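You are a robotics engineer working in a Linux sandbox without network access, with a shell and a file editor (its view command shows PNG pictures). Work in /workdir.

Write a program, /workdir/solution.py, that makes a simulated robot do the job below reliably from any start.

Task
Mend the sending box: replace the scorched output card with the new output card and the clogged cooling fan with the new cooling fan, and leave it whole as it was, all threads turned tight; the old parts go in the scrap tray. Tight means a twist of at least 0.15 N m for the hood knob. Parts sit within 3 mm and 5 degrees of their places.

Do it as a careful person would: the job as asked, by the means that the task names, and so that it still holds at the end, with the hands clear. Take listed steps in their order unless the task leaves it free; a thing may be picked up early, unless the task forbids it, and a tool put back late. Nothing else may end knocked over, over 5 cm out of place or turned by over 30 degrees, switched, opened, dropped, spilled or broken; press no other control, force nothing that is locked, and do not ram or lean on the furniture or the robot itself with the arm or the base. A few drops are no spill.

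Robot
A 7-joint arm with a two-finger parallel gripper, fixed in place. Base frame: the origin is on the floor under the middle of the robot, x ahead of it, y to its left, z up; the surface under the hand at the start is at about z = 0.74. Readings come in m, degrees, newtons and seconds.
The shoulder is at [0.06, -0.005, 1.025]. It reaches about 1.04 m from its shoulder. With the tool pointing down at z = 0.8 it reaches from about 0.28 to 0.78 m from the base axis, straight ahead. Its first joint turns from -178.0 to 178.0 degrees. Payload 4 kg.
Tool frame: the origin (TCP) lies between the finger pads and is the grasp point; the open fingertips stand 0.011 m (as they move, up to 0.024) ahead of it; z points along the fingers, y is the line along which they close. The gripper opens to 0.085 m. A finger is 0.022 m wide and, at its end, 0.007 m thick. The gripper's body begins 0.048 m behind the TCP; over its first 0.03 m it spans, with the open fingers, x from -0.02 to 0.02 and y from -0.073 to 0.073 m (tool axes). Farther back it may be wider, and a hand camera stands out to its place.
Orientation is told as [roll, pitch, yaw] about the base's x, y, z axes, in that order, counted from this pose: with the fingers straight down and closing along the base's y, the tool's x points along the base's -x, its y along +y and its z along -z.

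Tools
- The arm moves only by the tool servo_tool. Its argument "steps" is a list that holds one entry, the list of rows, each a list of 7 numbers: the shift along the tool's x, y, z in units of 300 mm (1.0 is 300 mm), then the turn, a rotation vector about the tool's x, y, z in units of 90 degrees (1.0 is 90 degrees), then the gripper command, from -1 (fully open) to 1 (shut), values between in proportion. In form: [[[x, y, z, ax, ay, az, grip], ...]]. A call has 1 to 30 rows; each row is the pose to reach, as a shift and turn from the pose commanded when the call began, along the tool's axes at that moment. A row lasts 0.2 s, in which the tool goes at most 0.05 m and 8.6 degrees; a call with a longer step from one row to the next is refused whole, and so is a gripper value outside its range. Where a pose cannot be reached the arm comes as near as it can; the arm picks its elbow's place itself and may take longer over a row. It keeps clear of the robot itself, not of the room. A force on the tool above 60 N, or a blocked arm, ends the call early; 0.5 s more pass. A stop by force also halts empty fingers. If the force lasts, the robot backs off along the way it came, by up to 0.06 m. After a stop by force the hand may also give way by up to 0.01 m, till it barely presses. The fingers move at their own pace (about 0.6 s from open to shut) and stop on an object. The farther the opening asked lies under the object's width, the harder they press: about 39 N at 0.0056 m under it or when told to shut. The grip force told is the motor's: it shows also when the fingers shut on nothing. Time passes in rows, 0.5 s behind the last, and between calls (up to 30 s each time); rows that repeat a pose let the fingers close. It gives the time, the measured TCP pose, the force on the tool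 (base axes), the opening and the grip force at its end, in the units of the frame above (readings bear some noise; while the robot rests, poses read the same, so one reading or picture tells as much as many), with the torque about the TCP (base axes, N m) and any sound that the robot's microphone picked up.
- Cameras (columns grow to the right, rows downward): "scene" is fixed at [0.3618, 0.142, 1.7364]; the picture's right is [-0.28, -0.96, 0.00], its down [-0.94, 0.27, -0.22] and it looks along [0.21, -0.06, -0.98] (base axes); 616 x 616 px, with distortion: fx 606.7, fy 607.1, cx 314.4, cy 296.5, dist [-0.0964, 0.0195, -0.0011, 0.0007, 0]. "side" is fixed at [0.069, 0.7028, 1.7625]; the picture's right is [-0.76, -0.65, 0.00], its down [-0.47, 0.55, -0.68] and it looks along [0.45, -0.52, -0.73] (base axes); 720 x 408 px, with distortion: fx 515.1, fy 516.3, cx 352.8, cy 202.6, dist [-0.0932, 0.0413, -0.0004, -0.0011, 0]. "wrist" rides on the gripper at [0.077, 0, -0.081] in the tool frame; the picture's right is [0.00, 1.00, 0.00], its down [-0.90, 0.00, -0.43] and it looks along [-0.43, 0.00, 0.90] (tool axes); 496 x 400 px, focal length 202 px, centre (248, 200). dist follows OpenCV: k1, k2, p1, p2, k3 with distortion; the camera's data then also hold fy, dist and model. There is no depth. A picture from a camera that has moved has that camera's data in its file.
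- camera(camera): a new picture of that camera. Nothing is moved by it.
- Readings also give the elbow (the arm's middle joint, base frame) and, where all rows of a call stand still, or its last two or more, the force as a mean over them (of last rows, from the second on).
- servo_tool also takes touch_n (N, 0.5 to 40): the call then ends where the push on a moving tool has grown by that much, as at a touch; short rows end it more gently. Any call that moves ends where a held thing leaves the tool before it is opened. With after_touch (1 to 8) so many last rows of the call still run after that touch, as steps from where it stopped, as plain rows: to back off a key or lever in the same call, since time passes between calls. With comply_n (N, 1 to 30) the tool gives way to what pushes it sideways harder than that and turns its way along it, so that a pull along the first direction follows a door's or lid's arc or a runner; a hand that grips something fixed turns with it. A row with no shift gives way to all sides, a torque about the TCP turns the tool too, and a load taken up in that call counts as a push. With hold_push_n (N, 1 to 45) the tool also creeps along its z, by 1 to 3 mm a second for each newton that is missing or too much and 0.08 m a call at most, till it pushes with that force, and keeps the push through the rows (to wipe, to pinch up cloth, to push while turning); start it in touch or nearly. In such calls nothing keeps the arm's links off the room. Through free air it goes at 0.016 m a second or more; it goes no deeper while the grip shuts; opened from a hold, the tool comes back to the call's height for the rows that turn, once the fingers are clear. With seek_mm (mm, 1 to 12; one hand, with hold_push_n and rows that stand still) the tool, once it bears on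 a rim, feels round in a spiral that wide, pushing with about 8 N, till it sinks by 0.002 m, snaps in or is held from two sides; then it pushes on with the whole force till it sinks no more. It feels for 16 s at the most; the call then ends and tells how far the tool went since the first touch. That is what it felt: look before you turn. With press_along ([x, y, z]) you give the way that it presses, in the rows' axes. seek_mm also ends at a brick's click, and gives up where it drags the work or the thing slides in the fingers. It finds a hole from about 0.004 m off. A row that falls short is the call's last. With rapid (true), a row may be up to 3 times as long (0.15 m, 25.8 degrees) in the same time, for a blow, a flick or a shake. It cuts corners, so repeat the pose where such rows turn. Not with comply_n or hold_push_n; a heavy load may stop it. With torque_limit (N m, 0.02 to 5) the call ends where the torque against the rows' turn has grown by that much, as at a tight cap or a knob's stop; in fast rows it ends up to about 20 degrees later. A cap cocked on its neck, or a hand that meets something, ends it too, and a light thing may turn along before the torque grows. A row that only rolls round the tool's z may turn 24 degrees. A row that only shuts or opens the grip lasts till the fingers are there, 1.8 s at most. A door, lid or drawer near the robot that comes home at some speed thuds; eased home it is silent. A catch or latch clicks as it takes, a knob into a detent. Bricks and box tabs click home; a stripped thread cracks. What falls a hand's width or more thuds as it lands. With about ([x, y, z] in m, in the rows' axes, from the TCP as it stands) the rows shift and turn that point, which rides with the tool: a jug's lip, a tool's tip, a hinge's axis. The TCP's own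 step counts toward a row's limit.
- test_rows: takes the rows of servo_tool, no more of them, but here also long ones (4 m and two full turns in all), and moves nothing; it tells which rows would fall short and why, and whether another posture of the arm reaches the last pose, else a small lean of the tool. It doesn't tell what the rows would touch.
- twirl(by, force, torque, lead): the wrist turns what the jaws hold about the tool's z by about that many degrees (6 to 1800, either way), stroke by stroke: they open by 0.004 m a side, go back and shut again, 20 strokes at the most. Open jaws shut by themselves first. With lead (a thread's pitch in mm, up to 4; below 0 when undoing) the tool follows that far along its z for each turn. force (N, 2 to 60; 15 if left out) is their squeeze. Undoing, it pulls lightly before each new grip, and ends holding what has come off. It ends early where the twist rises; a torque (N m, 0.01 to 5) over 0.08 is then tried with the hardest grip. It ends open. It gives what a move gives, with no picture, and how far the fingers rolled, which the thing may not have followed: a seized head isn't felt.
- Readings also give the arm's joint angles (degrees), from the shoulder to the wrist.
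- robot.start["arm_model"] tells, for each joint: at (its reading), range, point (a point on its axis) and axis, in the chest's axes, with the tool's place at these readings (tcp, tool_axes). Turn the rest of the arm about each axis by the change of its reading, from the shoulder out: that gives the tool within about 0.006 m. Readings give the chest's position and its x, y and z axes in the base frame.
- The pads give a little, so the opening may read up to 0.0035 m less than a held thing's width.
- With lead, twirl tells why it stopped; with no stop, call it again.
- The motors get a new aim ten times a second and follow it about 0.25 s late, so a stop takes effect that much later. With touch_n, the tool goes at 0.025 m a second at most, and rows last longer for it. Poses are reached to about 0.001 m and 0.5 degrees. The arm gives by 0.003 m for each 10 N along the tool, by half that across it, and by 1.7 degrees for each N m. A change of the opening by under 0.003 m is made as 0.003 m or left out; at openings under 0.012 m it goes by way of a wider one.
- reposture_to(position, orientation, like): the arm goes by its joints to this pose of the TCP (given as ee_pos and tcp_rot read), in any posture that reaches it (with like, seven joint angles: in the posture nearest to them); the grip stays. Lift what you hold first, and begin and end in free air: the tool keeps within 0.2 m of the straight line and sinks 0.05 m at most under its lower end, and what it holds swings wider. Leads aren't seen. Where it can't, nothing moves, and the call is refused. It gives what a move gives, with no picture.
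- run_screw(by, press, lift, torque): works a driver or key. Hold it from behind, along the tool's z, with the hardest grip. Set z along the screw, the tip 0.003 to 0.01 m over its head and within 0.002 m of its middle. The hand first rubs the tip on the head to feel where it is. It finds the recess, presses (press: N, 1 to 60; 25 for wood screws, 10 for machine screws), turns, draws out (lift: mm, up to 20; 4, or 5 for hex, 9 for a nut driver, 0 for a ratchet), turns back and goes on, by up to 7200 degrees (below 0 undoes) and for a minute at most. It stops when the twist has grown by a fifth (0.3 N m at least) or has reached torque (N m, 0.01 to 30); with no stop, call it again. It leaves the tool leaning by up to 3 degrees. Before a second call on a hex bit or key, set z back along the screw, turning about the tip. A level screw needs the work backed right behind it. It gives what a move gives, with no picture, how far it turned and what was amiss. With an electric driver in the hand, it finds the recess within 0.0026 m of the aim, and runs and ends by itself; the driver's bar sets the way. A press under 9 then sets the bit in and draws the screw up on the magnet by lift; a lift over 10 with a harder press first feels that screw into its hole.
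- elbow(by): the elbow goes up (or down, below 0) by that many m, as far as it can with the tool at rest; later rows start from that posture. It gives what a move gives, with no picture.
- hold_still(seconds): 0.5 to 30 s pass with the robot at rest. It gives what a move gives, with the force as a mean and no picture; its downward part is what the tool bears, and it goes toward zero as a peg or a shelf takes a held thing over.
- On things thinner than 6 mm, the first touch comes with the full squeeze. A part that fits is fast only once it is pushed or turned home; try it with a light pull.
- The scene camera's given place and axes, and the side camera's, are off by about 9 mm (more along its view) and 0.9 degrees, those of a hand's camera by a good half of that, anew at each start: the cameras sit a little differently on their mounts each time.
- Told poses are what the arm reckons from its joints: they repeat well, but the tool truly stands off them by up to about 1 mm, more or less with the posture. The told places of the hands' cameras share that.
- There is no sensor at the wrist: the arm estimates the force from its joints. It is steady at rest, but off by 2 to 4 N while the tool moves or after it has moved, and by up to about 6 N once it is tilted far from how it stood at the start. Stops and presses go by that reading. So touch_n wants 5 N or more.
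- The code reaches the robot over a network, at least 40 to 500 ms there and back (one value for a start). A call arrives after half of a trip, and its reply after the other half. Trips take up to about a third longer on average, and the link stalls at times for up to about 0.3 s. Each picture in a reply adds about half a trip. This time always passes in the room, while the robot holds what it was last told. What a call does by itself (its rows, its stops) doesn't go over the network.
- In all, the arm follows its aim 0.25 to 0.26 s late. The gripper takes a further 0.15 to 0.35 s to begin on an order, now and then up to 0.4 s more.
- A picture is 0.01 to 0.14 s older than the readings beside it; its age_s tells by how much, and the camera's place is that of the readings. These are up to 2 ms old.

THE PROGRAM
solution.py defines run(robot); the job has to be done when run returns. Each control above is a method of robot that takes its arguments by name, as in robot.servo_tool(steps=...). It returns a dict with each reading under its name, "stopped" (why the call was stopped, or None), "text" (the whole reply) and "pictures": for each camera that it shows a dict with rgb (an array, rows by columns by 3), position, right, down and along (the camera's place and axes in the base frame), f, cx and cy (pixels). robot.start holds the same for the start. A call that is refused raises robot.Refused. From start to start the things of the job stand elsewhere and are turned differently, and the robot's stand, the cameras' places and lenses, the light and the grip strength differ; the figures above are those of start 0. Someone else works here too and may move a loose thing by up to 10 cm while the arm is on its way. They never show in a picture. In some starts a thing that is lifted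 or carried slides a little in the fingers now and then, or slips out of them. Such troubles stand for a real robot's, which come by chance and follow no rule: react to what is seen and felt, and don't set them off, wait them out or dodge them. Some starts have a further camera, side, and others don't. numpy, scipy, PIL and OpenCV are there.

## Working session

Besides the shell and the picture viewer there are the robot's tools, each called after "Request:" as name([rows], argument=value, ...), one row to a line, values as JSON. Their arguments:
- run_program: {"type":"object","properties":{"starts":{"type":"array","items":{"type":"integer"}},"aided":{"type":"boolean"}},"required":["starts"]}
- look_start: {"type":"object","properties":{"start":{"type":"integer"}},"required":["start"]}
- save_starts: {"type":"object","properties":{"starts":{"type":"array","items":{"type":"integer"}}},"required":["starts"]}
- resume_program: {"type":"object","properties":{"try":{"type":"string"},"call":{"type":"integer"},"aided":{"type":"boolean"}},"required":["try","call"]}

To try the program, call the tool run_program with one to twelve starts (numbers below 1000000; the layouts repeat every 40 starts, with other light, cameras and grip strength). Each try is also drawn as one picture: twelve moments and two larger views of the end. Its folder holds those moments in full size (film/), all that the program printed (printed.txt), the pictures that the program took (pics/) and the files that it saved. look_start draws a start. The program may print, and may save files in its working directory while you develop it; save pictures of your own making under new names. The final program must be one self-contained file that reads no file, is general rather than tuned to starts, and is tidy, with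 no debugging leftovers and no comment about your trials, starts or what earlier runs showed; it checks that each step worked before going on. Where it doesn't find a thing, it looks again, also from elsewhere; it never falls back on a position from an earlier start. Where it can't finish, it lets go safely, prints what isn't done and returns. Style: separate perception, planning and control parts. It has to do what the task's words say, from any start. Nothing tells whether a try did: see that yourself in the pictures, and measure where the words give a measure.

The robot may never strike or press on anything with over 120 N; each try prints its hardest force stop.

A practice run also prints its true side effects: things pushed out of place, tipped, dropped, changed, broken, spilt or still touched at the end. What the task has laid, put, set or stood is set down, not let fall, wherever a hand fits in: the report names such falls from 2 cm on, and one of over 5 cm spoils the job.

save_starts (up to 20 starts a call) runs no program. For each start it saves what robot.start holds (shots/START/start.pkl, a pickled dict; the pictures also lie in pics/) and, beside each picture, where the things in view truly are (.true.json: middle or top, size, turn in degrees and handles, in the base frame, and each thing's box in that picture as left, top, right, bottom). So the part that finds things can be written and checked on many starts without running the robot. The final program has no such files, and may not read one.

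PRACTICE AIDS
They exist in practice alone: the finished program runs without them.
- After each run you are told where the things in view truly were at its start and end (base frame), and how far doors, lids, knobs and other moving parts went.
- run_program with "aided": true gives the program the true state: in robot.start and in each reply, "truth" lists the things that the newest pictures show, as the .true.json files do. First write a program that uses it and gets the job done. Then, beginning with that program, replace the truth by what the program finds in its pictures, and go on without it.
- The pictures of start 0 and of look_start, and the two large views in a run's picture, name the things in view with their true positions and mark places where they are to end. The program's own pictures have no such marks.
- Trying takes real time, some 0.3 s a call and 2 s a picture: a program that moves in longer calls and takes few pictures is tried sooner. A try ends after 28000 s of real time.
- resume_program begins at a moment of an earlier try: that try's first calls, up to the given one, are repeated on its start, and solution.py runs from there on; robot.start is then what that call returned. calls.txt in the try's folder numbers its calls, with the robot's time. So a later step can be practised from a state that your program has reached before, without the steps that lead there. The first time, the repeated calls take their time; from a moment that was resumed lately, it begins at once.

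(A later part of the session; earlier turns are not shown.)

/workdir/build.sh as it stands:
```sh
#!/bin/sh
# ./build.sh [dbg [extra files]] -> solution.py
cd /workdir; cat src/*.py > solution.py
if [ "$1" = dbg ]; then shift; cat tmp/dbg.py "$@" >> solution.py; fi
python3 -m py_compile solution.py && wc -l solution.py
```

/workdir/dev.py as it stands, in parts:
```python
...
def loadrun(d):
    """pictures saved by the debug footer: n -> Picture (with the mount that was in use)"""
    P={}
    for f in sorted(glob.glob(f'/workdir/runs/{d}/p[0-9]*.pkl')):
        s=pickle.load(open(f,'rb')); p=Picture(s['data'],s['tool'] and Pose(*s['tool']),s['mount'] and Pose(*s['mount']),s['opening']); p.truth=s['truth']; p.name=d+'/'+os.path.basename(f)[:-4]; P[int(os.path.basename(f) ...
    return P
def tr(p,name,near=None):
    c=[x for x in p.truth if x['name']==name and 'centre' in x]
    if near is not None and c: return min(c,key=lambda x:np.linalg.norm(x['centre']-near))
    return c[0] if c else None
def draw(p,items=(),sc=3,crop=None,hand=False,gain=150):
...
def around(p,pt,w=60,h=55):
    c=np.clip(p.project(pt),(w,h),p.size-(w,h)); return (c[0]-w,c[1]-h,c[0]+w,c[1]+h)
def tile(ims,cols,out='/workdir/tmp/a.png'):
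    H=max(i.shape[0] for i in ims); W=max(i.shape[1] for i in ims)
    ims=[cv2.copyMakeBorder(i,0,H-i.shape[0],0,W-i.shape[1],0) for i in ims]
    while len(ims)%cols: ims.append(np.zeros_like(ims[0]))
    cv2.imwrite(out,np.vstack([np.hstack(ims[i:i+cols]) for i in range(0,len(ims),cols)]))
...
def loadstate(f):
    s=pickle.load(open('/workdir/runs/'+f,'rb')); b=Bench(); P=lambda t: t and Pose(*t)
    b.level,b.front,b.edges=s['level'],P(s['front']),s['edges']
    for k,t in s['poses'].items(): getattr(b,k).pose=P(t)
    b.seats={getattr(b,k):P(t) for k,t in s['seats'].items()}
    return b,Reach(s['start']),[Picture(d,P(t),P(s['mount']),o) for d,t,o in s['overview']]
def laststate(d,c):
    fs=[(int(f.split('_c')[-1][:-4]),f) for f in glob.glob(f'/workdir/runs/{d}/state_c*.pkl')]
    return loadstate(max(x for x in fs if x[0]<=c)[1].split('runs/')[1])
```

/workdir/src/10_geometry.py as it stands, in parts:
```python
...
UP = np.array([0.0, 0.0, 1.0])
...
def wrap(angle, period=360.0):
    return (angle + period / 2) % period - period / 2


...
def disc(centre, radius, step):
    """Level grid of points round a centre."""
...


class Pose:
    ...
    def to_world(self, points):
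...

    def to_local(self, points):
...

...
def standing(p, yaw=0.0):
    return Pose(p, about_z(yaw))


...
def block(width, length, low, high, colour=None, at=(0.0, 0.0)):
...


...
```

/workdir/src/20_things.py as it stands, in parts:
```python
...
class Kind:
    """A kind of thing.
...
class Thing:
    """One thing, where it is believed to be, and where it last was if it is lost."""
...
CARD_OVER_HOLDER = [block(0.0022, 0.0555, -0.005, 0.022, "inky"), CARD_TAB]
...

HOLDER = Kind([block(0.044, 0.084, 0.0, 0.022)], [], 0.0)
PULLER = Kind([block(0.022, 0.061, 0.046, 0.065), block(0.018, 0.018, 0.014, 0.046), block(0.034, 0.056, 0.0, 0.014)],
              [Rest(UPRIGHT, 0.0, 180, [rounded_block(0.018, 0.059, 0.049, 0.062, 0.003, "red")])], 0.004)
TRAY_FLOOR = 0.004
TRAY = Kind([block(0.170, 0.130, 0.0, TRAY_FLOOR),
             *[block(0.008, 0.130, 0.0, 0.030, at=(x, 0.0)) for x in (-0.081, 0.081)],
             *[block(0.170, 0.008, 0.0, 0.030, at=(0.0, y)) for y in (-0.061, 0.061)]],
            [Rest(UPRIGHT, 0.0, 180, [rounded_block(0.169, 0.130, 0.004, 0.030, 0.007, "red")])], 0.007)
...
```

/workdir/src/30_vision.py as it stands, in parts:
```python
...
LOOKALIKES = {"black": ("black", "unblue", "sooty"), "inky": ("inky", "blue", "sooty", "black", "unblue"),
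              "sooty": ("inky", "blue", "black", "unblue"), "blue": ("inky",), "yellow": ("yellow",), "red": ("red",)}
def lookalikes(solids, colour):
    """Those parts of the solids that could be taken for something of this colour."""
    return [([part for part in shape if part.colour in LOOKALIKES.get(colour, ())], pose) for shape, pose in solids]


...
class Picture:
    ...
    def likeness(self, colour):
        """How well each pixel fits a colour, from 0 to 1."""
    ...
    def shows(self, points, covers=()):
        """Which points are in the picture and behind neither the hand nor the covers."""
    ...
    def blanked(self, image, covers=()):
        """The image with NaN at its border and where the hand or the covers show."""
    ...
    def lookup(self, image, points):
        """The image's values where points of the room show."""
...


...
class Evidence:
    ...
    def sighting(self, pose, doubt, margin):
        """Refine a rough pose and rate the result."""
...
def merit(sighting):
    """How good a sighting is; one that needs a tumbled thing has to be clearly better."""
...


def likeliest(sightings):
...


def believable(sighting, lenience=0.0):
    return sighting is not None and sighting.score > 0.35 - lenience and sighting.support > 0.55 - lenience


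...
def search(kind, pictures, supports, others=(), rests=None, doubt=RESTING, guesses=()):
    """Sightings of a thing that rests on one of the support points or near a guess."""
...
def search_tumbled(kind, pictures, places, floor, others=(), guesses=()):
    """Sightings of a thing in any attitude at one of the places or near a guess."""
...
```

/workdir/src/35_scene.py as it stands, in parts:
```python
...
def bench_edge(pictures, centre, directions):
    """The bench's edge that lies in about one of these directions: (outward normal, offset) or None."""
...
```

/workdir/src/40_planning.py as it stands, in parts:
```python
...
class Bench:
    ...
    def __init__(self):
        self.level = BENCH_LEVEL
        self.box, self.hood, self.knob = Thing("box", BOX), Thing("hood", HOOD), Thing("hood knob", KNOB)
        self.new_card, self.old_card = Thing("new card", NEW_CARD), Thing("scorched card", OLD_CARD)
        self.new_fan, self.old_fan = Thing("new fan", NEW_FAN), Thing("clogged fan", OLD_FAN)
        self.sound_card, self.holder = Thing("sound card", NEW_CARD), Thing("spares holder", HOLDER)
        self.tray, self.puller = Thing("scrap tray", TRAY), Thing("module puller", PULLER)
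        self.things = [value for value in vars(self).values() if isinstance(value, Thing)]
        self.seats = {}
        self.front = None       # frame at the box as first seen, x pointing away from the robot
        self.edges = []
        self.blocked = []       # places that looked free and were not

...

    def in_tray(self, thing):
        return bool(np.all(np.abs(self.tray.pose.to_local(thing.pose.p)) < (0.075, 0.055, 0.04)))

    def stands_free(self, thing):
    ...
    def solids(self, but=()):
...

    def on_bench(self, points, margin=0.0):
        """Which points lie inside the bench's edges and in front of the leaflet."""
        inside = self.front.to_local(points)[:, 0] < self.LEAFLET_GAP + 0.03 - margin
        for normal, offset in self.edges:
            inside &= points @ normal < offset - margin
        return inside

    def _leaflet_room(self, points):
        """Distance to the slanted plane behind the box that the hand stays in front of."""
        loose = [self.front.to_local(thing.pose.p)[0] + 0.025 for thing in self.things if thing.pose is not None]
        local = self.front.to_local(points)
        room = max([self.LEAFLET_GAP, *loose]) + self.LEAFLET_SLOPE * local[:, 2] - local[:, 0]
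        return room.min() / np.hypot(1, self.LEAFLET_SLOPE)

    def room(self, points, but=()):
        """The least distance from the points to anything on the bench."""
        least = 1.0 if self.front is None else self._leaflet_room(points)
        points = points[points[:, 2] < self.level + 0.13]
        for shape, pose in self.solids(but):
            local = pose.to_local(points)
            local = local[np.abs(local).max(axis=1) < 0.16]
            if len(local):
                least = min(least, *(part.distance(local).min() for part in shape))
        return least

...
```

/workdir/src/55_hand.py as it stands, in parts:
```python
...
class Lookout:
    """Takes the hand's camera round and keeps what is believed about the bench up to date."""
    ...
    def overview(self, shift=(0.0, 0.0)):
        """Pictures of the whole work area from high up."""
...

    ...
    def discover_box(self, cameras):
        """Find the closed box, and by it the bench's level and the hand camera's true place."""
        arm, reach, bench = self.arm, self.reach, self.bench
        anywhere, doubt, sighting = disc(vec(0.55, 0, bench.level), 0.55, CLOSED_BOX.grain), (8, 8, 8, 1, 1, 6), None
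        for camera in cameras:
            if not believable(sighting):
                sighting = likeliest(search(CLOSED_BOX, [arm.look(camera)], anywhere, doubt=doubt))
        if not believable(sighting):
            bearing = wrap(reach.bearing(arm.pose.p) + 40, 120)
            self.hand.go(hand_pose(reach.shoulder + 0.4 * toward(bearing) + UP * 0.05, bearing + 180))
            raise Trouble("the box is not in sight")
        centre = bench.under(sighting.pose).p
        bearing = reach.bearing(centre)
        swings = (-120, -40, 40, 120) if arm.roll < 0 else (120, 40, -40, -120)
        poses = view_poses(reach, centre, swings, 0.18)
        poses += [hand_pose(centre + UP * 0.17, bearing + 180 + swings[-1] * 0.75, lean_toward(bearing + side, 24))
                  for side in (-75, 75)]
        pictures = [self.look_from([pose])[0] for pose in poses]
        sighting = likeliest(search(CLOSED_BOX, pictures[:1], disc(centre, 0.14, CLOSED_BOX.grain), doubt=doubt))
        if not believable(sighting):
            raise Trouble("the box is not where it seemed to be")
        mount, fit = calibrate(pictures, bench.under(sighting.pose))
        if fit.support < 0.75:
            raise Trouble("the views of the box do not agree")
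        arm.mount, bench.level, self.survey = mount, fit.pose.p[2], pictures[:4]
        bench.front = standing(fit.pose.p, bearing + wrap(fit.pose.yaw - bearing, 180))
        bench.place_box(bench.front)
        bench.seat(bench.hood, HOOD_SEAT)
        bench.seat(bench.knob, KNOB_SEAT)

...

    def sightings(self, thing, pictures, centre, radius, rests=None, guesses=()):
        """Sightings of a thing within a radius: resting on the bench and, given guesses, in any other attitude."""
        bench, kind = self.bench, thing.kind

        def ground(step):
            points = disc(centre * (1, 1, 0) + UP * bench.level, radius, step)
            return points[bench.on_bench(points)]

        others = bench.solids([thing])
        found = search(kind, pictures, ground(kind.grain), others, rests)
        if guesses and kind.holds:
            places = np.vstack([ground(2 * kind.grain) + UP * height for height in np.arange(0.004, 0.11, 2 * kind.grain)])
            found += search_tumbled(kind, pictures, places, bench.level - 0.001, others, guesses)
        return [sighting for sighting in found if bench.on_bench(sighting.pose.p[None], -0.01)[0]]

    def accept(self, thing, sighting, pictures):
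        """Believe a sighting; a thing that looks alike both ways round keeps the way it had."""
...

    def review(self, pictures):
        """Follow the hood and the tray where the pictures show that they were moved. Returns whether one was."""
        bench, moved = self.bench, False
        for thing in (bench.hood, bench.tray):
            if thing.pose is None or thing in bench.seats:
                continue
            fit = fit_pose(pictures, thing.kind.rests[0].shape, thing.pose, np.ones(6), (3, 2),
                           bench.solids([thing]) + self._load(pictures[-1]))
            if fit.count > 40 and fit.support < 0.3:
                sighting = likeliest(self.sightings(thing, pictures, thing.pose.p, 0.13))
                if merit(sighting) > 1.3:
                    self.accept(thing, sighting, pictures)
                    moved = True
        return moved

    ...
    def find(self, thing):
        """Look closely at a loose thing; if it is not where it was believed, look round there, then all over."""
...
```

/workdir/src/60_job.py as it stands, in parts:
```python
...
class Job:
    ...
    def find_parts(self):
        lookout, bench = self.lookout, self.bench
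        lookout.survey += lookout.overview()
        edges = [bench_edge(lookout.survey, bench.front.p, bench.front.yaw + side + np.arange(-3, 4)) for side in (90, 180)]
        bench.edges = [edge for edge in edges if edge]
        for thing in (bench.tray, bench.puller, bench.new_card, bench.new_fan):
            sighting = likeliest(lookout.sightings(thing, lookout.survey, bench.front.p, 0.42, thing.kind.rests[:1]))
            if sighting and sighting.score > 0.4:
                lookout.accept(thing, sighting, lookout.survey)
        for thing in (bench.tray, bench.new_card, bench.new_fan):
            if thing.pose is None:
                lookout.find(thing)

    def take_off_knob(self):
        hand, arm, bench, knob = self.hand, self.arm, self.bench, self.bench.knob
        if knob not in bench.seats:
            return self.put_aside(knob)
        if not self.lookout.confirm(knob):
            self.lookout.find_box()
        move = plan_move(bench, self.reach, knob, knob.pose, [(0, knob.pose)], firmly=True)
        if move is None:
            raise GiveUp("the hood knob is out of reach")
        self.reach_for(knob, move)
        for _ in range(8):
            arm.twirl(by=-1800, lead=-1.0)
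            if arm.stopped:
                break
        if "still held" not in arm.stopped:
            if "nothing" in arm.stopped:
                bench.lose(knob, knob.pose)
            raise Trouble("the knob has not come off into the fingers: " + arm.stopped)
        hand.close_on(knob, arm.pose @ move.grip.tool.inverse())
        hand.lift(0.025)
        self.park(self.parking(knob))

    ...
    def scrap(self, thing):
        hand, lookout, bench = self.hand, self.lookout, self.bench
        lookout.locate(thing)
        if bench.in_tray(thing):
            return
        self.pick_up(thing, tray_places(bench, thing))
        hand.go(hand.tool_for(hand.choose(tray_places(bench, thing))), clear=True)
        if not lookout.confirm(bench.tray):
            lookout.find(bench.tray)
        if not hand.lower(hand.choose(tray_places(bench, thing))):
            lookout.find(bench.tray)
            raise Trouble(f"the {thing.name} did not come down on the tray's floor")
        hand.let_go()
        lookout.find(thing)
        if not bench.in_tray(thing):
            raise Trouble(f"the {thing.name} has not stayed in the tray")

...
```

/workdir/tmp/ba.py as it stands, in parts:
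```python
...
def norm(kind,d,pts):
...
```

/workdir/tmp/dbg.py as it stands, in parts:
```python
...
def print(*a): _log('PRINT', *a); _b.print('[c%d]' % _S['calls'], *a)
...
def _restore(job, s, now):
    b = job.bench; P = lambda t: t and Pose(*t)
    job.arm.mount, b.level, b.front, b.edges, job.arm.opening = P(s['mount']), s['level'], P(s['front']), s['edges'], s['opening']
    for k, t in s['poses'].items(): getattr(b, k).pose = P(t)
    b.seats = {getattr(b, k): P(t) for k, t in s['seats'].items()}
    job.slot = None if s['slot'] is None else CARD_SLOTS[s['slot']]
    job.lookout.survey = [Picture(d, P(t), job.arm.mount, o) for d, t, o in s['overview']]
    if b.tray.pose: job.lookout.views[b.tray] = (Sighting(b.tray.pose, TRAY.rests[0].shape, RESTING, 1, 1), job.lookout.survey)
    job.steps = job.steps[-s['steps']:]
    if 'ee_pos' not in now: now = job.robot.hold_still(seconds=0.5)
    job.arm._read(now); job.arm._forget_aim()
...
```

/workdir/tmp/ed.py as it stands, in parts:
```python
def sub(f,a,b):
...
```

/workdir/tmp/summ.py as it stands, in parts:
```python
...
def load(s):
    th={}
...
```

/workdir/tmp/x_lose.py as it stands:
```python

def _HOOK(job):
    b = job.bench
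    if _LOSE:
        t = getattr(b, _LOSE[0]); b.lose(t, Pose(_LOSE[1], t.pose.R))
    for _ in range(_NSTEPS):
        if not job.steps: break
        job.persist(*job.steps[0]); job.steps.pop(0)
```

```bash
cd /workdir && cat > tmp/t.py <<'E'
import glob,re,collections
for f in sorted(glob.glob('/workdir/runs/02[67]_*/log.txt')):
    L=open(f).read().splitlines(); who=''; seen=set()
    for l in L:
        if ' PIC ' in l: pic=l.split()[2]; chain=l.split()[3]; who=[w for w in chain.split('>') if w not in('look_from','overview')][-1]
        m=re.match(r'\s+(search\w*) (\w+) (.*) score (\S+) supp (\S+)',l)
        if m and who=='inspect' and float(m[4])+float(m[5])<1.3 and (pic,m[1]) not in seen and m[2]!='KNOB': seen.add((pic,m[1])); print(f.split('/')[3],pic,chain[:22],*m.groups())
E
./py tmp/t.py
```

```text
026_start44 36 scrap>find>inspect>loo search OLD_FAN [ 691.7 -204.6  765.5] y86.4 t0.0 0.47 0.60
026_start46 43 scrap>find>inspect>loo search OLD_FAN [ 644.  -204.3  763.9] y89.9 t0.0 0.63 0.57
026_start47 36 scrap>find>inspect>loo search OLD_FAN [ 641.3 -203.8  764.5] y95.6 t0.0 0.54 0.57
026_start48 36 scrap>find>inspect>loo search OLD_FAN [ 593.3 -205.1  766. ] y93.4 t0.0 0.47 0.69
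026_start50 27 fit_part>fetch>find>in search NEW_CARD [ 779.7 -114.1  764.9] y176.7 t0.0 0.35 0.37
026_start50 27 fit_part>fetch>find>in search_tumbled NEW_CARD [ 777.2 -111.3  770.7] y-4.9 t23.7 0.50 0.53
026_start50 33 fit_part>fetch>find>in search NEW_CARD [ 775.  -177.9  765.2] y157.1 t0.0 0.36 0.17
026_start50 33 fit_part>fetch>find>in search_tumbled NEW_CARD [ 771.8 -189.6  772.3] y175.7 t23.3 0.54 0.45
026_start50 49 scrap>find>inspect>loo search OLD_FAN [ 541.1 -291.2  746.7] y90.1 t90.0 0.20 0.68
026_start50 66 fit_hood>fetch>find>in search HOOD [ 422.9 -275.7  739.1] y179.6 t0.0 0.52 0.56
026_start53 43 fit_part>fetch>find>in search NEW_FAN [ 695.5 -187.1  746.4] y4.1 t90.0 0.22 0.70
027_start51 36 scrap>find>inspect>loo search OLD_FAN [561.9 131.  764. ] y134.9 t0.0 0.43 0.64
027_start52 36 scrap>find>inspect>loo search OLD_FAN [ 591.8 -256.4  768. ] y90.2 t0.0 0.31 0.97
027_start52 36 scrap>find>inspect>loo search_tumbled OLD_FAN [ 592.  -256.4  768.5] y-89.9 t0.6 0.30 0.99
027_start68 36 scrap>find>inspect>loo search OLD_FAN [ 591.4 -150.4  749.5] y90.5 t90.0 0.21 0.77
027_start70 36 scrap>find>inspect>loo search OLD_FAN [ 689.  -152.   763.9] y90.0 t0.0 0.59 0.62
027_start72 25 fit_part>fetch>find>in search NEW_CARD [929.7   9.9 764.6] y-0.4 t0.0 0.50 0.12
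027_start72 25 fit_part>fetch>find>in search_tumbled NEW_CARD [937.1  22.9 781.2] y177.0 t84.6 0.51 0.36
027_start72 31 fit_part>fetch>find>in search NEW_CARD [927.5  10.1 764.6] y170.4 t0.0 0.40 0.17
027_start72 31 fit_part>fetch>find>in search_tumbled NEW_CARD [918.   17.6 854.7] y152.0 t128.9 0.65 0.13
027_start72 48 scrap>find>inspect>loo search OLD_FAN [ 688.3 -153.2  763.3] y89.8 t0.0 0.57 0.65
```

```bash
cd /workdir && grep -n -A7 "PIC 66" runs/026_start50/log.txt | cut -c1-150; grep -n "search NEW_CARD" runs/026_start50/log.txt runs/027_start72/log.txt | cut -c1-150; grep -A4 "PIC 43" runs/026_start53/log.txt | cut -c1-150; cat > tmp/t.py <<'E'
from dev import *
ims=[]
for d in ('026_start50','027_start72'):
    P=loadrun(d); b,r,ov=laststate(d,25)
    t=[tr(p,'output card') for p in P.values() if p.truth and tr(p,'output card')][0]; print(t, b.new_card.pose.p)
    for p in ov:
        if p.shows(np.array([t['centre']]))[0]: ims.append(draw(p,[],sc=2.6,crop=around(p,np.array(t['centre']),48,42)))
    for p in ov:
        if p.shows(b.new_card.pose.p[None])[0]: ims.append(draw(p,[(CARD_OVER_HOLDER,b.new_card.pose)],sc=2.6,crop=around(p,b.new_card.pose.p,48,42)))
    print(len(ims))
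tile(ims,6)
E
./py tmp/t.py
```

```text
286:c196 PIC 66 fit_hood>fetch>find>inspect>look_from
287-    search HOOD [ 422.9 -275.7  739.1] y179.6 t0.0 score 0.52 supp 0.56 0.4s
288-    search HOOD [ 422.9 -275.7  739.1] y179.6 t0.0 score 0.52 supp 0.56 0.4s
289-    search_tumbled HOOD [ 423.1 -255.8  739. ] y-0.4 t0.2 score 1.00 supp 1.00 0.5s
290-    plan_move hood hold 0 dislike 3 yaw 90 lean [-0.19 -0.07] 0.0s
291-c197 t591 fit_hood>fetch>pick_up>take>reach_for>go [0.4229, -0.2558, 0.877] [-0.1, 0.3, 89.5] F [-0.8, -0.2, 0.4] w 0.0524 0.1 q 38.1 52.9 -32.2 
292-c198 PIC 67 fit_hood>fetch>pick_up>take>reach_for>confirm
293-    fit <genexpr> [ 422.6 -255.7  739.1] y-0.5 t0.1 x [-0.44  0.06  0.14  0.11  0.07 -0.11] supp 0.96 n 285
runs/026_start50/log.txt:28:    search NEW_CARD [ 769.3 -111.5  765.3] y176.7 t0.0 score 0.64 supp 0.48 2.3s
runs/026_start50/log.txt:121:    search NEW_CARD [ 779.7 -114.1  764.9] y176.7 t0.0 score 0.35 supp 0.37 0.7s
runs/026_start50/log.txt:122:    search NEW_CARD [ 779.7 -114.1  764.9] y176.7 t0.0 score 0.35 supp 0.37 0.6s
runs/026_start50/log.txt:133:    search NEW_CARD [ 569.3 -107.   765. ] y51.2 t0.0 score 0.39 supp 0.21 2.7s
runs/026_start50/log.txt:139:    search NEW_CARD [ 775.  -177.9  765.2] y157.1 t0.0 score 0.36 supp 0.17 1.9s
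runs/026_start50/log.txt:140:    search NEW_CARD [ 775.  -177.9  765.2] y157.1 t0.0 score 0.36 supp 0.17 1.9s
runs/026_start50/log.txt:149:    search NEW_CARD [523.7 136.4 765.2] y7.0 t0.0 score 0.46 supp 0.71 2.4s
runs/026_start50/log.txt:155:    search NEW_CARD [523.6 136.4 764.8] y-173.2 t0.0 score 0.79 supp 0.92 1.4s
runs/026_start50/log.txt:156:    search NEW_CARD [523.6 136.4 764.8] y-173.2 t0.0 score 0.79 supp 0.92 1.4s
runs/027_start72/log.txt:28:    search NEW_CARD [929.4  12.5 764.8] y-175.3 t0.0 score 0.71 supp 0.60 5.0s
runs/027_start72/log.txt:114:    search NEW_CARD [929.7   9.9 764.6] y-0.4 t0.0 score 0.50 supp 0.12 0.3s
runs/027_start72/log.txt:115:    search NEW_CARD [929.7   9.9 764.6] y-0.4 t0.0 score 0.50 supp 0.12 0.3s
runs/027_start72/log.txt:126:    search NEW_CARD [932.9  12.4 764.6] y-2.5 t0.0 score 0.67 supp 0.13 1.3s
runs/027_start72/log.txt:132:    search NEW_CARD [927.5  10.1 764.6] y170.4 t0.0 score 0.40 supp 0.17 1.6s
runs/027_start72/log.txt:133:    search NEW_CARD [927.5  10.1 764.6] y170.4 t0.0 score 0.40 supp 0.17 1.5s
runs/027_start72/log.txt:142:    search NEW_CARD [686.7 261.9 764.5] y-174.8 t0.0 score 0.62 supp 0.79 1.6s
runs/027_start72/log.txt:148:    search NEW_CARD [686.4 262.1 764.6] y-174.8 t0.0 score 0.75 supp 0.93 1.6s
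runs/027_start72/log.txt:149:    search NEW_CARD [686.4 262.1 764.6] y-174.8 t0.0 score 0.75 supp 0.93 1.5s
c151 PIC 43 fit_part>fetch>find>inspect>look_from
    search NEW_FAN [ 695.5 -187.1  746.4] y4.1 t90.0 score 0.22 supp 0.70 0.3s
    search NEW_FAN [ 695.5 -187.1  746.4] y4.1 t90.0 score 0.22 supp 0.70 0.3s
    search_tumbled NEW_FAN [ 675.7 -182.6  779. ] y-179.5 t1.1 score 0.53 supp 1.00 0.8s
    plan_move new fan hold 0 dislike 3 yaw 91 lean [-1.07 -0.08] 0.1s
{'name': 'output card', 'centre': [0.524, 0.137, 0.766], 'size': [0.056, 0.008, 0.045], 'yaw': -83.0, 'tilt': 1, 'foot_top_z': [0.744, 0.789]} [ 0.769 -0.112  0.765]
6
{'name': 'output card', 'centre': [0.686, 0.262, 0.766], 'size': [0.056, 0.008, 0.045], 'yaw': -84.0, 'tilt': 1, 'foot_top_z': [0.744, 0.789]} [0.929 0.012 0.765]
15
```

View /workdir/tmp/a.png

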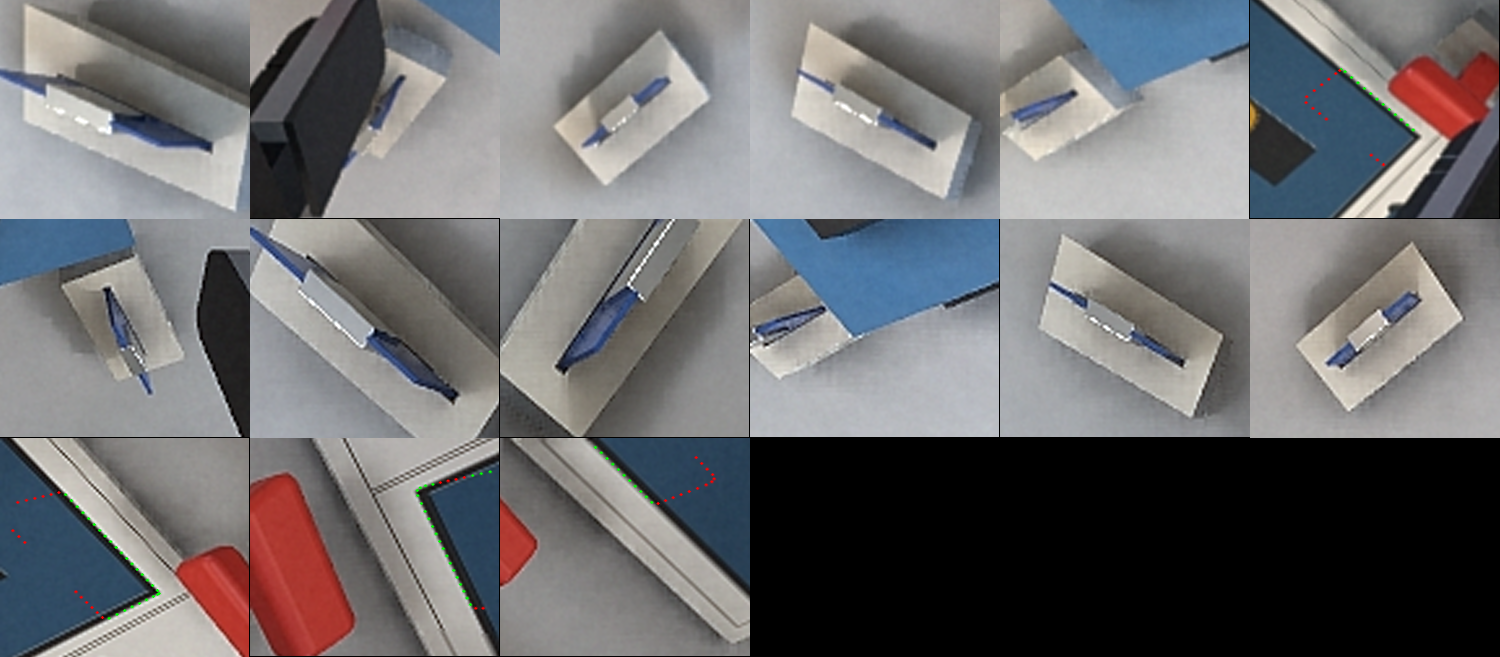

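```bash
cd /workdir && cat > tmp/e1.py <<'E'
from ed import sub
V='src/30_vision.py'; H='src/55_hand.py'; P='src/40_planning.py'; J='src/60_job.py'
sub(V,'''    return sighting is not None and sighting.score > 0.35 - lenience and sighting.support > 0.55 - lenience
''','''    return merit(sighting) > 1.0 - lenience and min(sighting.score, sighting.support) > 0.28
''')
sub(V,'''    return [([part for part in shape if part.colour in LOOKALIKES.get(colour, ())], pose) for shape, pose in solids]
''','''    alike = (*LOOKALIKES.get(colour, ()), "printed")
    return [([part for part in shape if part.colour in alike], pose) for shape, pose in solids]
''')
sub('src/20_things.py','''HOLDER = Kind(''','''# The leaflet behind the box pictures all the parts; this is the ground that it hides, in the box's frame.
LEAFLET_FOOT = 0.215
LEAFLET = Kind([block(2.0, 3.0, -0.002, -0.001, "printed", (LEAFLET_FOOT + 1.0, 0.0))], [], 0.0)
HOLDER = Kind(''')
sub(P,'''        self.tray, self.puller = Thing("scrap tray", TRAY), Thing("module puller", PULLER)
''','''        self.tray, self.puller = Thing("scrap tray", TRAY), Thing("module puller", PULLER)
        self.leaflet = Thing("leaflet", LEAFLET)
''')
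sub(P,'''        inside = self.front.to_local(points)[:, 0] < self.LEAFLET_GAP + 0.03 - margin
''','''        inside = self.front.to_local(points)[:, 0] < LEAFLET_FOOT - margin
''')
sub(P,'''    def in_tray(self, thing):
        return bool(np.all(np.abs(self.tray.pose.to_local(thing.pose.p)) < (0.075, 0.055, 0.04)))
''','''    def in_tray(self, points):
        return np.all(np.abs(self.tray.pose.to_local(points)) < (0.075, 0.055, 0.04), axis=-1)

    def ground(self, centre, radius, step):
        """Points round a centre on which something could rest: the bench's top and the tray's floor."""
        points = disc(centre * (1, 1, 0) + UP * self.level, radius, step)
        if self.tray.pose is not None:
            points[self.in_tray(points), 2] += TRAY_FLOOR
        return points[self.on_bench(points)]
''')
sub(H,'''        bench, kind = self.bench, thing.kind

        def ground(step):
            points = disc(centre * (1, 1, 0) + UP * bench.level, radius, step)
            return points[bench.on_bench(points)]

        others = bench.solids([thing])
        found = search(kind, pictures, ground(kind.grain), others, rests)
        if guesses and kind.holds:
            places = np.vstack([ground(2 * kind.grain) + UP * height for height in np.arange(0.004, 0.11, 2 * kind.grain)])
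            found += search_tumbled(kind, pictures, places, bench.level - 0.001, others, guesses)
        return [sighting for sighting in found if bench.on_bench(sighting.pose.p[None], -0.01)[0]]
''','''        bench, kind = self.bench, thing.kind
        others = bench.solids([thing])
        found = search(kind, pictures, bench.ground(centre, radius, kind.grain), others, rests)
        if guesses and kind.holds:
            ground, heights = bench.ground(centre, radius, 2 * kind.grain), np.arange(0.004, 0.11, 2 * kind.grain)
            places = np.vstack([ground + UP * height for height in heights])
            found += search_tumbled(kind, pictures, places, bench.level - 0.001, others, guesses)
        return [sighting for sighting in found if bench.on_bench(sighting.pose.p[None])[0]]
''')
sub(H,'''        bench.front = standing(fit.pose.p, bearing + wrap(fit.pose.yaw - bearing, 180))
''','''        bench.front = bench.leaflet.pose = standing(fit.pose.p, bearing + wrap(fit.pose.yaw - bearing, 180))
''')
sub(J,'''        if bench.in_tray(thing):
            return''','''        if bench.in_tray(thing.pose.p):
            return''')
sub(J,'''        if not bench.in_tray(thing):''','''        if not bench.in_tray(thing.pose.p):''')
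sub('tmp/dbg.py','''    for k, t in s['poses'].items(): getattr(b, k).pose = P(t)
''','''    for k, t in s['poses'].items(): getattr(b, k).pose = P(t)
    b.leaflet.pose = b.front
''')
sub('dev.py','''    for k,t in s['poses'].items(): getattr(b,k).pose=P(t)
''','''    for k,t in s['poses'].items(): getattr(b,k).pose=P(t)
    b.leaflet.pose=b.front
''')
E
./py tmp/e1.py; cat > tmp/t.py <<'E'
from dev import *
class H: pass
# survey search for card, fan, puller in all natural runs; and the old fan in the tray
for d in sorted(glob.glob('/workdir/runs/02[67]_*')):
    d=d.split('/')[-1]
    try: b,r,ov=laststate(d,25)
    except Exception: continue
    if len(ov)<7: continue
    P=loadrun(d); h=H(); h.arm=h.reach=h.thing=None; h.bench=b; L=Lookout(h); out=d
    for t in (b.new_card,b.new_fan,b.holder,b.puller): t.pose=None
    for t,name in ((b.puller,'module puller'),(b.new_card,'output card'),(b.new_fan,'cooling fan')):
        T=[tr(p,name) for p in P.values() if p.truth and tr(p,name)][0]
        t0=time.time(); s=likeliest(L.sightings(t,ov,b.front.p,.42,t.kind.rests[:1]))
        out+=' | %s'%(s and 'err %.1f sc %.2f su %.2f %.0fs'%(np.linalg.norm((s.pose.p-T['centre'])[:2])*1e3,s.score,s.support,time.time()-t0))
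        if s: L.accept(t,s,ov)
    print(out)
E
./py tmp/t.py
```

```text
026_start44 | err 0.4 sc 0.94 su 0.89 2s | err 0.5 sc 0.70 su 0.95 1s | err 0.3 sc 0.98 su 1.00 2s
026_start46 | err 1.1 sc 0.94 su 0.88 2s | err 394.5 sc 0.68 su 0.55 2s | err 1.8 sc 0.83 su 0.90 5s
026_start47 | err 0.9 sc 0.96 su 0.87 2s | err 0.7 sc 0.61 su 0.78 1s | err 1.0 sc 0.91 su 0.99 4s
026_start48 | err 0.5 sc 0.95 su 0.89 2s | err 0.8 sc 0.91 su 0.79 2s | err 0.4 sc 0.89 su 0.98 3s
026_start50 | err 1.0 sc 0.94 su 0.89 2s | err 406.1 sc 0.98 su 0.77 2s | err 0.7 sc 0.92 su 0.96 3s
026_start53 | err 1.0 sc 0.96 su 0.88 2s | err 2.1 sc 0.66 su 0.78 2s | err 1.8 sc 0.84 su 0.99 3s
027_start40 | err 0.4 sc 0.95 su 0.81 2s | err 0.5 sc 1.00 su 0.82 3s | err 1.0 sc 0.97 su 0.95 7s
027_start42 | err 0.7 sc 0.93 su 0.89 2s | err 0.3 sc 0.77 su 0.74 2s | err 1.5 sc 0.99 su 1.00 5s
027_start51 | err 1.1 sc 0.93 su 0.76 2s | err 0.9 sc 0.86 su 0.90 3s | err 0.7 sc 0.92 su 1.00 5s
027_start52 | err 1.0 sc 0.95 su 0.90 2s | err 433.5 sc 0.89 su 0.59 3s | err 0.7 sc 0.96 su 1.00 5s
027_start57 | err 1.4 sc 0.94 su 0.85 2s | err 2.3 sc 0.91 su 0.81 2s | err 1.2 sc 0.86 su 1.00 3s
027_start68 | err 0.7 sc 0.96 su 0.91 2s | err 353.1 sc 0.90 su 0.79 5s | err 0.9 sc 1.00 su 1.00 9s
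027_start69 | err 0.1 sc 0.95 su 0.86 2s | err 0.1 sc 0.92 su 0.79 1s | err 0.4 sc 0.91 su 0.98 3s
027_start70 | err 1.1 sc 0.94 su 0.87 2s | err 0.2 sc 0.90 su 0.81 1s | err 1.3 sc 0.97 su 1.00 2s
027_start72 | err 0.5 sc 0.94 su 0.90 2s | err 1.2 sc 0.61 su 0.75 1s | err 0.6 sc 0.99 su 1.00 4s
027_start74 | err 0.8 sc 0.91 su 0.89 2s | err 2.2 sc 1.00 su 0.85 2s | err 1.8 sc 0.99 su 1.00 3s
```

```bash
cd /workdir && cat > tmp/t2.py <<'E'
from dev import *
class H: pass
ims=[]
for d in ('026_start46','026_start50','027_start52','027_start68'):
    b,r,ov=laststate(d,25); P=loadrun(d); h=H(); h.arm=h.reach=h.thing=None; h.bench=b; L=Lookout(h)
    for t in (b.new_card,b.new_fan,b.holder): t.pose=None
    t=b.new_card; S=sorted(L.sightings(t,ov,b.front.p,.42,t.kind.rests[:1]),key=merit,reverse=True)
    print(d,[(b.front.to_local(s.pose.p).round(3).tolist(),round(s.score,2),round(s.support,2)) for s in S])
    s=S[0]; n=0
    for p in ov:
        if p.shows(s.pose.p[None])[0]: ims.append(draw(p,[(s.shape,s.pose)],sc=2.2,crop=around(p,s.pose.p,48,42))); n+=1
    ims+=[np.zeros((10,10,3),np.uint8)]*(7-n)
tile(ims,7)
E
./py tmp/t2.py
```

```text
026_start46 [([0.183, -0.162, 0.026], 0.68, 0.55), ([0.183, -0.162, 0.026], 0.66, 0.55), ([0.185, -0.134, 0.026], 0.52, 0.56)]
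026_start50 [([0.19, -0.119, 0.026], 0.98, 0.77), ([0.19, -0.118, 0.026], 0.83, 0.75), ([0.19, -0.131, 0.026], 0.61, 0.59)]
027_start52 [([0.18, -0.101, 0.027], 0.89, 0.59), ([0.18, -0.101, 0.027], 0.89, 0.59), ([0.179, -0.178, 0.027], 0.73, 0.59)]
027_start68 [([0.188, -0.09, 0.026], 0.9, 0.79), ([0.182, -0.164, 0.025], 0.87, 0.63), ([0.183, -0.162, 0.025], 0.9, 0.57)]
```

View /workdir/tmp/a.png

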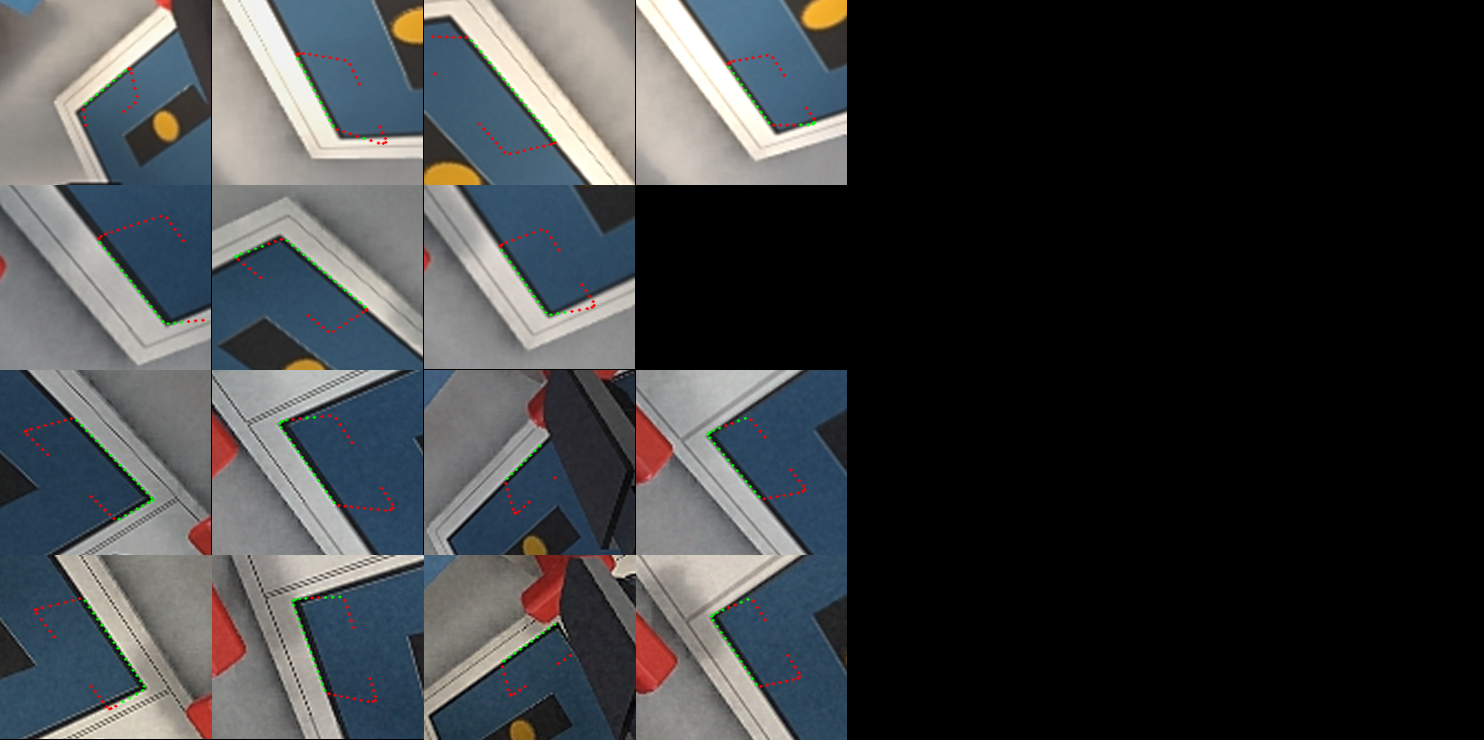

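```bash
cd /workdir && cat > tmp/t.py <<'E'
import json,glob,numpy as np
R=[];C=[];F=[]
for s in range(40):
    T={}
    for f in glob.glob(f'/workdir/shots/{s}/**/*.true.json',recursive=True):
        j=json.load(open(f)); j=j if isinstance(j,list) else j.get('things',j)
        for t in j:
            if 'centre' in t: T[t['name']]=t
    b=T.get('hood knob') or T.get('sending box hood'); h=T.get('sending box hood') or T['sending box']; a=np.radians(h['yaw']+90); M=np.array([[np.cos(a),np.sin(a)],[-np.sin(a),np.cos(a)]])
    L=lambda t: M@(np.array(t['centre'])-b['centre'])[:2]
    if 'sending box leaflet' in T: t=T['sending box leaflet']; R.append([*L(t),t['centre'][2],t['yaw']-h['yaw'],t.get('tilt',0),*t['size']])
    if 'output card' in T: C.append(L(T['output card']))
    if 'cooling fan' in T: F.append(L(T['cooling fan']))
np.set_printoptions(precision=3,suppress=True,linewidth=150)
R=np.array(R); print(len(R),R.min(0),R.max(0)); print(np.sort(R[:,0]))
for X in (C,F): X=np.array(X); print(len(X),X[np.argsort(-X[:,0])][:8].round(3).tolist(),X.min(0),X.max(0))
E
python3 tmp/t.py
```

```text
2 [ 0.283 -0.096  0.873 -1.     0.     0.42   0.193  0.265] [ 0.309 -0.022  0.873  2.     0.     0.42   0.193  0.265]
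[0.283 0.309]
40 [[0.168, 0.214], [0.161, 0.187], [0.159, 0.137], [0.144, 0.191], [0.133, 0.114], [0.13, 0.246], [0.117, 0.24], [0.115, 0.207]] [-0.091  0.114] [0.168 0.26 ]
40 [[0.147, 0.298], [0.136, 0.188], [0.127, 0.182], [0.115, 0.057], [0.112, 0.198], [0.106, 0.222], [0.084, 0.208], [0.081, 0.257]] [-0.19   0.004] [0.147 0.317]
```

```bash
cd /workdir && cat > tmp/t.py <<'E'
from dev import *
for d in sorted(glob.glob('/workdir/runs/02[679]_*')):
    d=d.split('/')[-1]
    try: b,r,ov=laststate(d,25)
    except Exception: continue
    if len(ov)<7: continue
    P=loadrun(d); T=[tr(p,'sending box leaflet') for p in P.values() if p.truth and tr(p,'sending box leaflet')]
    c=[tr(p,'output card') for p in P.values() if p.truth and tr(p,'output card')][0]
    images=[p.blanked(p.likeness('level')) for p in ov]
    out,along=np.meshgrid(np.arange(.14,.26,.003),np.linspace(-.2,.1,40),indexing='ij')
    pts=b.front.to_world(np.stack([out,along,0*out],-1))
    lv=np.concatenate([p.lookup(im,pts) for p,im in zip(ov,images)],axis=1); st=np.nanmedian(lv[2:]-lv[:-2],axis=1); i=np.nanargmax(st)
    print(d,T and (b.front.to_local(T[0]['centre']),T[0]['yaw']-b.front.yaw+90),b.front.to_local(c['centre'])[:2],'edge %.3f %.2f'%(out[i+1,0],st[i]))
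E
./py tmp/t.py 2>&1 | grep -v Warn
```

```text
026_start44 (array([ 0.297, -0.063,  0.134]), 2.9023372673583623) [-0.069  0.218] edge 0.209 0.22
026_start46 (array([ 0.28 , -0.012,  0.134]), -3.097870097310775) [-0.011  0.182] edge 0.176 0.10
026_start47 (array([0.293, 0.054, 0.134]), 1.8953048376365444) [0.07  0.224] edge 0.206 0.17
026_start48 (array([ 0.303, -0.098,  0.134]), 5.94037774675688) [0.161 0.187] edge 0.215 0.04
026_start50 (array([0.287, 0.04 , 0.134]), -2.9551773027660175) [-0.051  0.207] edge 0.197 0.05
026_start53 (array([ 0.323, -0.063,  0.134]), 1.1464020284159062) [0.024 0.185] edge 0.230 0.44
027_start40 (array([0.317, 0.018, 0.134]), -5.20974658723506) [0.133 0.114] edge 0.224 0.05
027_start42 (array([ 0.297, -0.043,  0.134]), 0.8489812352383126) [0.08 0.16] edge 0.206 0.49
027_start51 (array([ 0.283, -0.096,  0.134]), 1.9893445931688802) [0.168 0.215] edge 0.191 0.22
027_start52 (array([ 0.269, -0.016,  0.134]), -0.8085311128922399) [-0.081  0.245] edge 0.176 0.42
027_start57 (array([0.297, 0.053, 0.133]), 0.26368214218544495) [0.098 0.169] edge 0.206 0.51
027_start68 (array([ 0.281, -0.013,  0.133]), -4.102397552178758) [-0.058  0.164] edge 0.194 0.05
027_start69 (array([0.317, 0.005, 0.134]), 6.902626552066607) [0.102 0.224] edge 0.242 0.04
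027_start70 (array([ 0.324, -0.017,  0.134]), 6.975938091046956) [0.145 0.191] edge 0.242 0.07
027_start72 (array([0.285, 0.024, 0.135]), 5.1205474278812915) [-0.039  0.181] edge 0.206 0.13
027_start74 (array([ 0.332, -0.036,  0.133]), -2.270103572020787) [0.16  0.136] edge 0.236 0.30
029_start43 (array([ 0.308, -0.024,  0.135]), -1.4443204773147613) [0.131 0.245] edge 0.215 0.49
029_start45 (array([ 0.299, -0.086,  0.134]), -0.24276543949227403) [0.117 0.238] edge 0.209 0.51
029_start57 (array([0.298, 0.051, 0.134]), -0.13568360921068745) [0.099 0.168] edge 0.206 0.49
```

```bash
cd /workdir && cat > tmp/e1.py <<'E'
from ed import sub
V='src/30_vision.py'; H='src/55_hand.py'; P='src/40_planning.py'; J='src/60_job.py'
sub(V,'''    alike = (*LOOKALIKES.get(colour, ()), "printed")
    return [([part for part in shape if part.colour in alike], pose) for shape, pose in solids]
''','''    return [([part for part in shape if part.colour in LOOKALIKES.get(colour, ())], pose) for shape, pose in solids]
''')
sub('src/20_things.py','''# The leaflet behind the box pictures all the parts; this is the ground that it hides, in the box's frame.
LEAFLET_FOOT = 0.215
LEAFLET = Kind([block(2.0, 3.0, -0.002, -0.001, "printed", (LEAFLET_FOOT + 1.0, 0.0))], [], 0.0)
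''','')
sub(P,'''        self.leaflet = Thing("leaflet", LEAFLET)
''','')
sub(P,'''< LEAFLET_FOOT - margin''','''< self.LEAFLET_GAP + 0.03 - margin''')
sub(P,'''    def ground(self, centre, radius, step):''','''    def ground(self, centre, radius, step, margin=0.0):''')
sub(P,'''        return points[self.on_bench(points)]
''','''        return points[self.on_bench(points, margin)]
''')
sub(P,'''    def _leaflet_room(self, points):
        """Distance to the slanted plane behind the box that the hand stays in front of."""
        loose = [self.front.to_local(thing.pose.p)[0] + 0.025 for thing in self.things if thing.pose is not None]
        local = self.front.to_local(points)
        room = max([self.LEAFLET_GAP, *loose]) + self.LEAFLET_SLOPE * local[:, 2] - local[:, 0]
''','''    def _leaflet_room(self, points, things):
        """Distance to the slanted plane, behind the box and these things, that the hand stays in front of."""
        behind = [self.front.to_local(thing.pose.p)[0] + 0.025 for thing in things if thing.pose is not None]
        local = self.front.to_local(points)
        room = max([self.LEAFLET_GAP, *behind]) + self.LEAFLET_SLOPE * local[:, 2] - local[:, 0]
''')
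sub(P,'''self._leaflet_room(points)
''','''self._leaflet_room(points, but)
''')
sub(H,'''bench.front = bench.leaflet.pose = ''','''bench.front = ''')
sub(H,'''    def sightings(self, thing, pictures, centre, radius, rests=None, guesses=()):''','''    def sightings(self, thing, pictures, centre, radius, guesses=()):''')
sub(H,'''bench.ground(centre, radius, kind.grain), others, rests)''','''bench.ground(centre, radius, kind.grain), others)''')
sub(H,'''    def review(self, pictures):''','''    def take_stock(self):
        """Look over the work area for the bench's edges and for the things that stand upright round the box."""
        bench, front = self.bench, self.bench.front
        self.survey += self.overview()
        edges = [bench_edge(self.survey, front.p, front.yaw + side + np.arange(-3, 4)) for side in (90, 180)]
        bench.edges = [edge for edge in edges if edge]
        for thing in (bench.tray, bench.puller, bench.new_card, bench.new_fan):
            ground = bench.ground(front.p, 0.42, thing.kind.grain, margin=0.033)
            sighting = likeliest(search(thing.kind, self.survey, ground, bench.solids([thing]), thing.kind.rests[:1]))
            if believable(sighting):
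                self.accept(thing, sighting, self.survey)

    def review(self, pictures):''')
s=open('/workdir/'+J).read()
a=s.index('        lookout, bench = self.lookout, self.bench\n        lookout.survey +='); b=s.index('    def take_off_knob')
s=s[:a]+'''        self.lookout.take_stock()
        for thing in (self.bench.tray, self.bench.new_card, self.bench.new_fan):
            if thing.pose is None:
                self.lookout.find(thing)

'''+s[b:]
open('/workdir/'+J,'w').write(s)
sub('tmp/dbg.py','''    b.leaflet.pose = b.front
''','')
sub('dev.py','''    b.leaflet.pose=b.front
''','')
E
./py tmp/e1.py; cat > tmp/t.py <<'E'
from dev import *
class H: pass
for d in sorted(glob.glob('/workdir/runs/02[679]_*')):
    d=d.split('/')[-1]
    try: b,r,ov=laststate(d,25)
    except Exception: continue
    if len(ov)<7: continue
    P=loadrun(d); h=H(); h.arm=h.reach=h.thing=None; h.bench=b; L=Lookout(h); out=d; L.survey=ov; L.overview=lambda:[]
    for t in (b.new_card,b.new_fan,b.holder,b.puller,b.tray): t.pose=None
    L.take_stock()
    for t,name in ((b.puller,'module puller'),(b.new_card,'output card'),(b.new_fan,'cooling fan')):
        T=[tr(p,name) for p in P.values() if p.truth and tr(p,name)][0]; s=L.views.get(t,[None])[0]
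        out+=' | %s'%(s and 'err %.1f sc %.2f su %.2f'%(np.linalg.norm((s.pose.p-T['centre'])[:2])*1e3,s.score,s.support))
    print(out)
E
./py tmp/t.py
```

```text
026_start44 | err 0.4 sc 0.94 su 0.89 | err 0.5 sc 0.70 su 0.95 | err 0.3 sc 0.98 su 1.00
026_start46 | err 1.1 sc 0.94 su 0.88 | err 0.6 sc 0.70 su 0.73 | err 1.8 sc 0.83 su 0.90
026_start47 | err 0.9 sc 0.96 su 0.87 | err 0.7 sc 0.61 su 0.78 | err 1.0 sc 0.91 su 0.99
026_start48 | err 0.5 sc 0.95 su 0.89 | err 0.8 sc 0.92 su 0.79 | err 0.4 sc 0.89 su 0.98
026_start50 | err 1.0 sc 0.94 su 0.89 | err 0.5 sc 0.56 su 0.76 | err 0.7 sc 0.92 su 0.96
026_start53 | err 1.0 sc 0.96 su 0.88 | err 2.1 sc 0.66 su 0.78 | err 1.8 sc 0.84 su 0.99
027_start40 | err 0.3 sc 0.95 su 0.81 | err 0.5 sc 1.00 su 0.82 | err 1.0 sc 0.97 su 0.95
027_start42 | err 0.7 sc 0.94 su 0.89 | err 0.3 sc 0.77 su 0.74 | err 1.5 sc 0.99 su 1.00
027_start51 | err 1.1 sc 0.93 su 0.76 | err 0.9 sc 0.88 su 0.85 | err 0.7 sc 0.92 su 1.00
027_start52 | err 1.0 sc 0.95 su 0.90 | err 0.5 sc 0.81 su 0.96 | err 0.7 sc 0.96 su 1.00
027_start57 | err 1.4 sc 0.94 su 0.85 | err 2.3 sc 0.91 su 0.81 | err 1.2 sc 0.86 su 1.00
027_start68 | err 0.7 sc 0.96 su 0.91 | err 0.6 sc 0.80 su 0.93 | err 0.9 sc 1.00 su 1.00
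027_start69 | err 0.1 sc 0.95 su 0.86 | err 0.1 sc 0.92 su 0.79 | err 0.4 sc 0.91 su 0.98
027_start70 | err 1.1 sc 0.94 su 0.87 | err 0.2 sc 0.90 su 0.82 | err 1.3 sc 0.97 su 1.00
027_start72 | err 0.5 sc 0.94 su 0.90 | err 1.2 sc 0.61 su 0.75 | err 0.6 sc 0.99 su 1.00
027_start74 | err 0.8 sc 0.91 su 0.89 | err 2.2 sc 1.00 su 0.82 | err 1.8 sc 0.99 su 1.00
029_start43 | err 0.9 sc 0.94 su 0.83 | err 1.4 sc 1.00 su 0.91 | err 1.3 sc 0.89 su 0.96
029_start45 | err 1.5 sc 0.92 su 0.89 | err 1.4 sc 1.00 su 0.85 | err 1.0 sc 0.95 su 1.00
029_start57 | err 0.6 sc 0.95 su 0.86 | err 0.6 sc 0.91 su 0.77 | err 0.6 sc 0.85 su 0.99
```

```bash
cd /workdir
./build.sh dbg
```

```text
2106 solution.py
```

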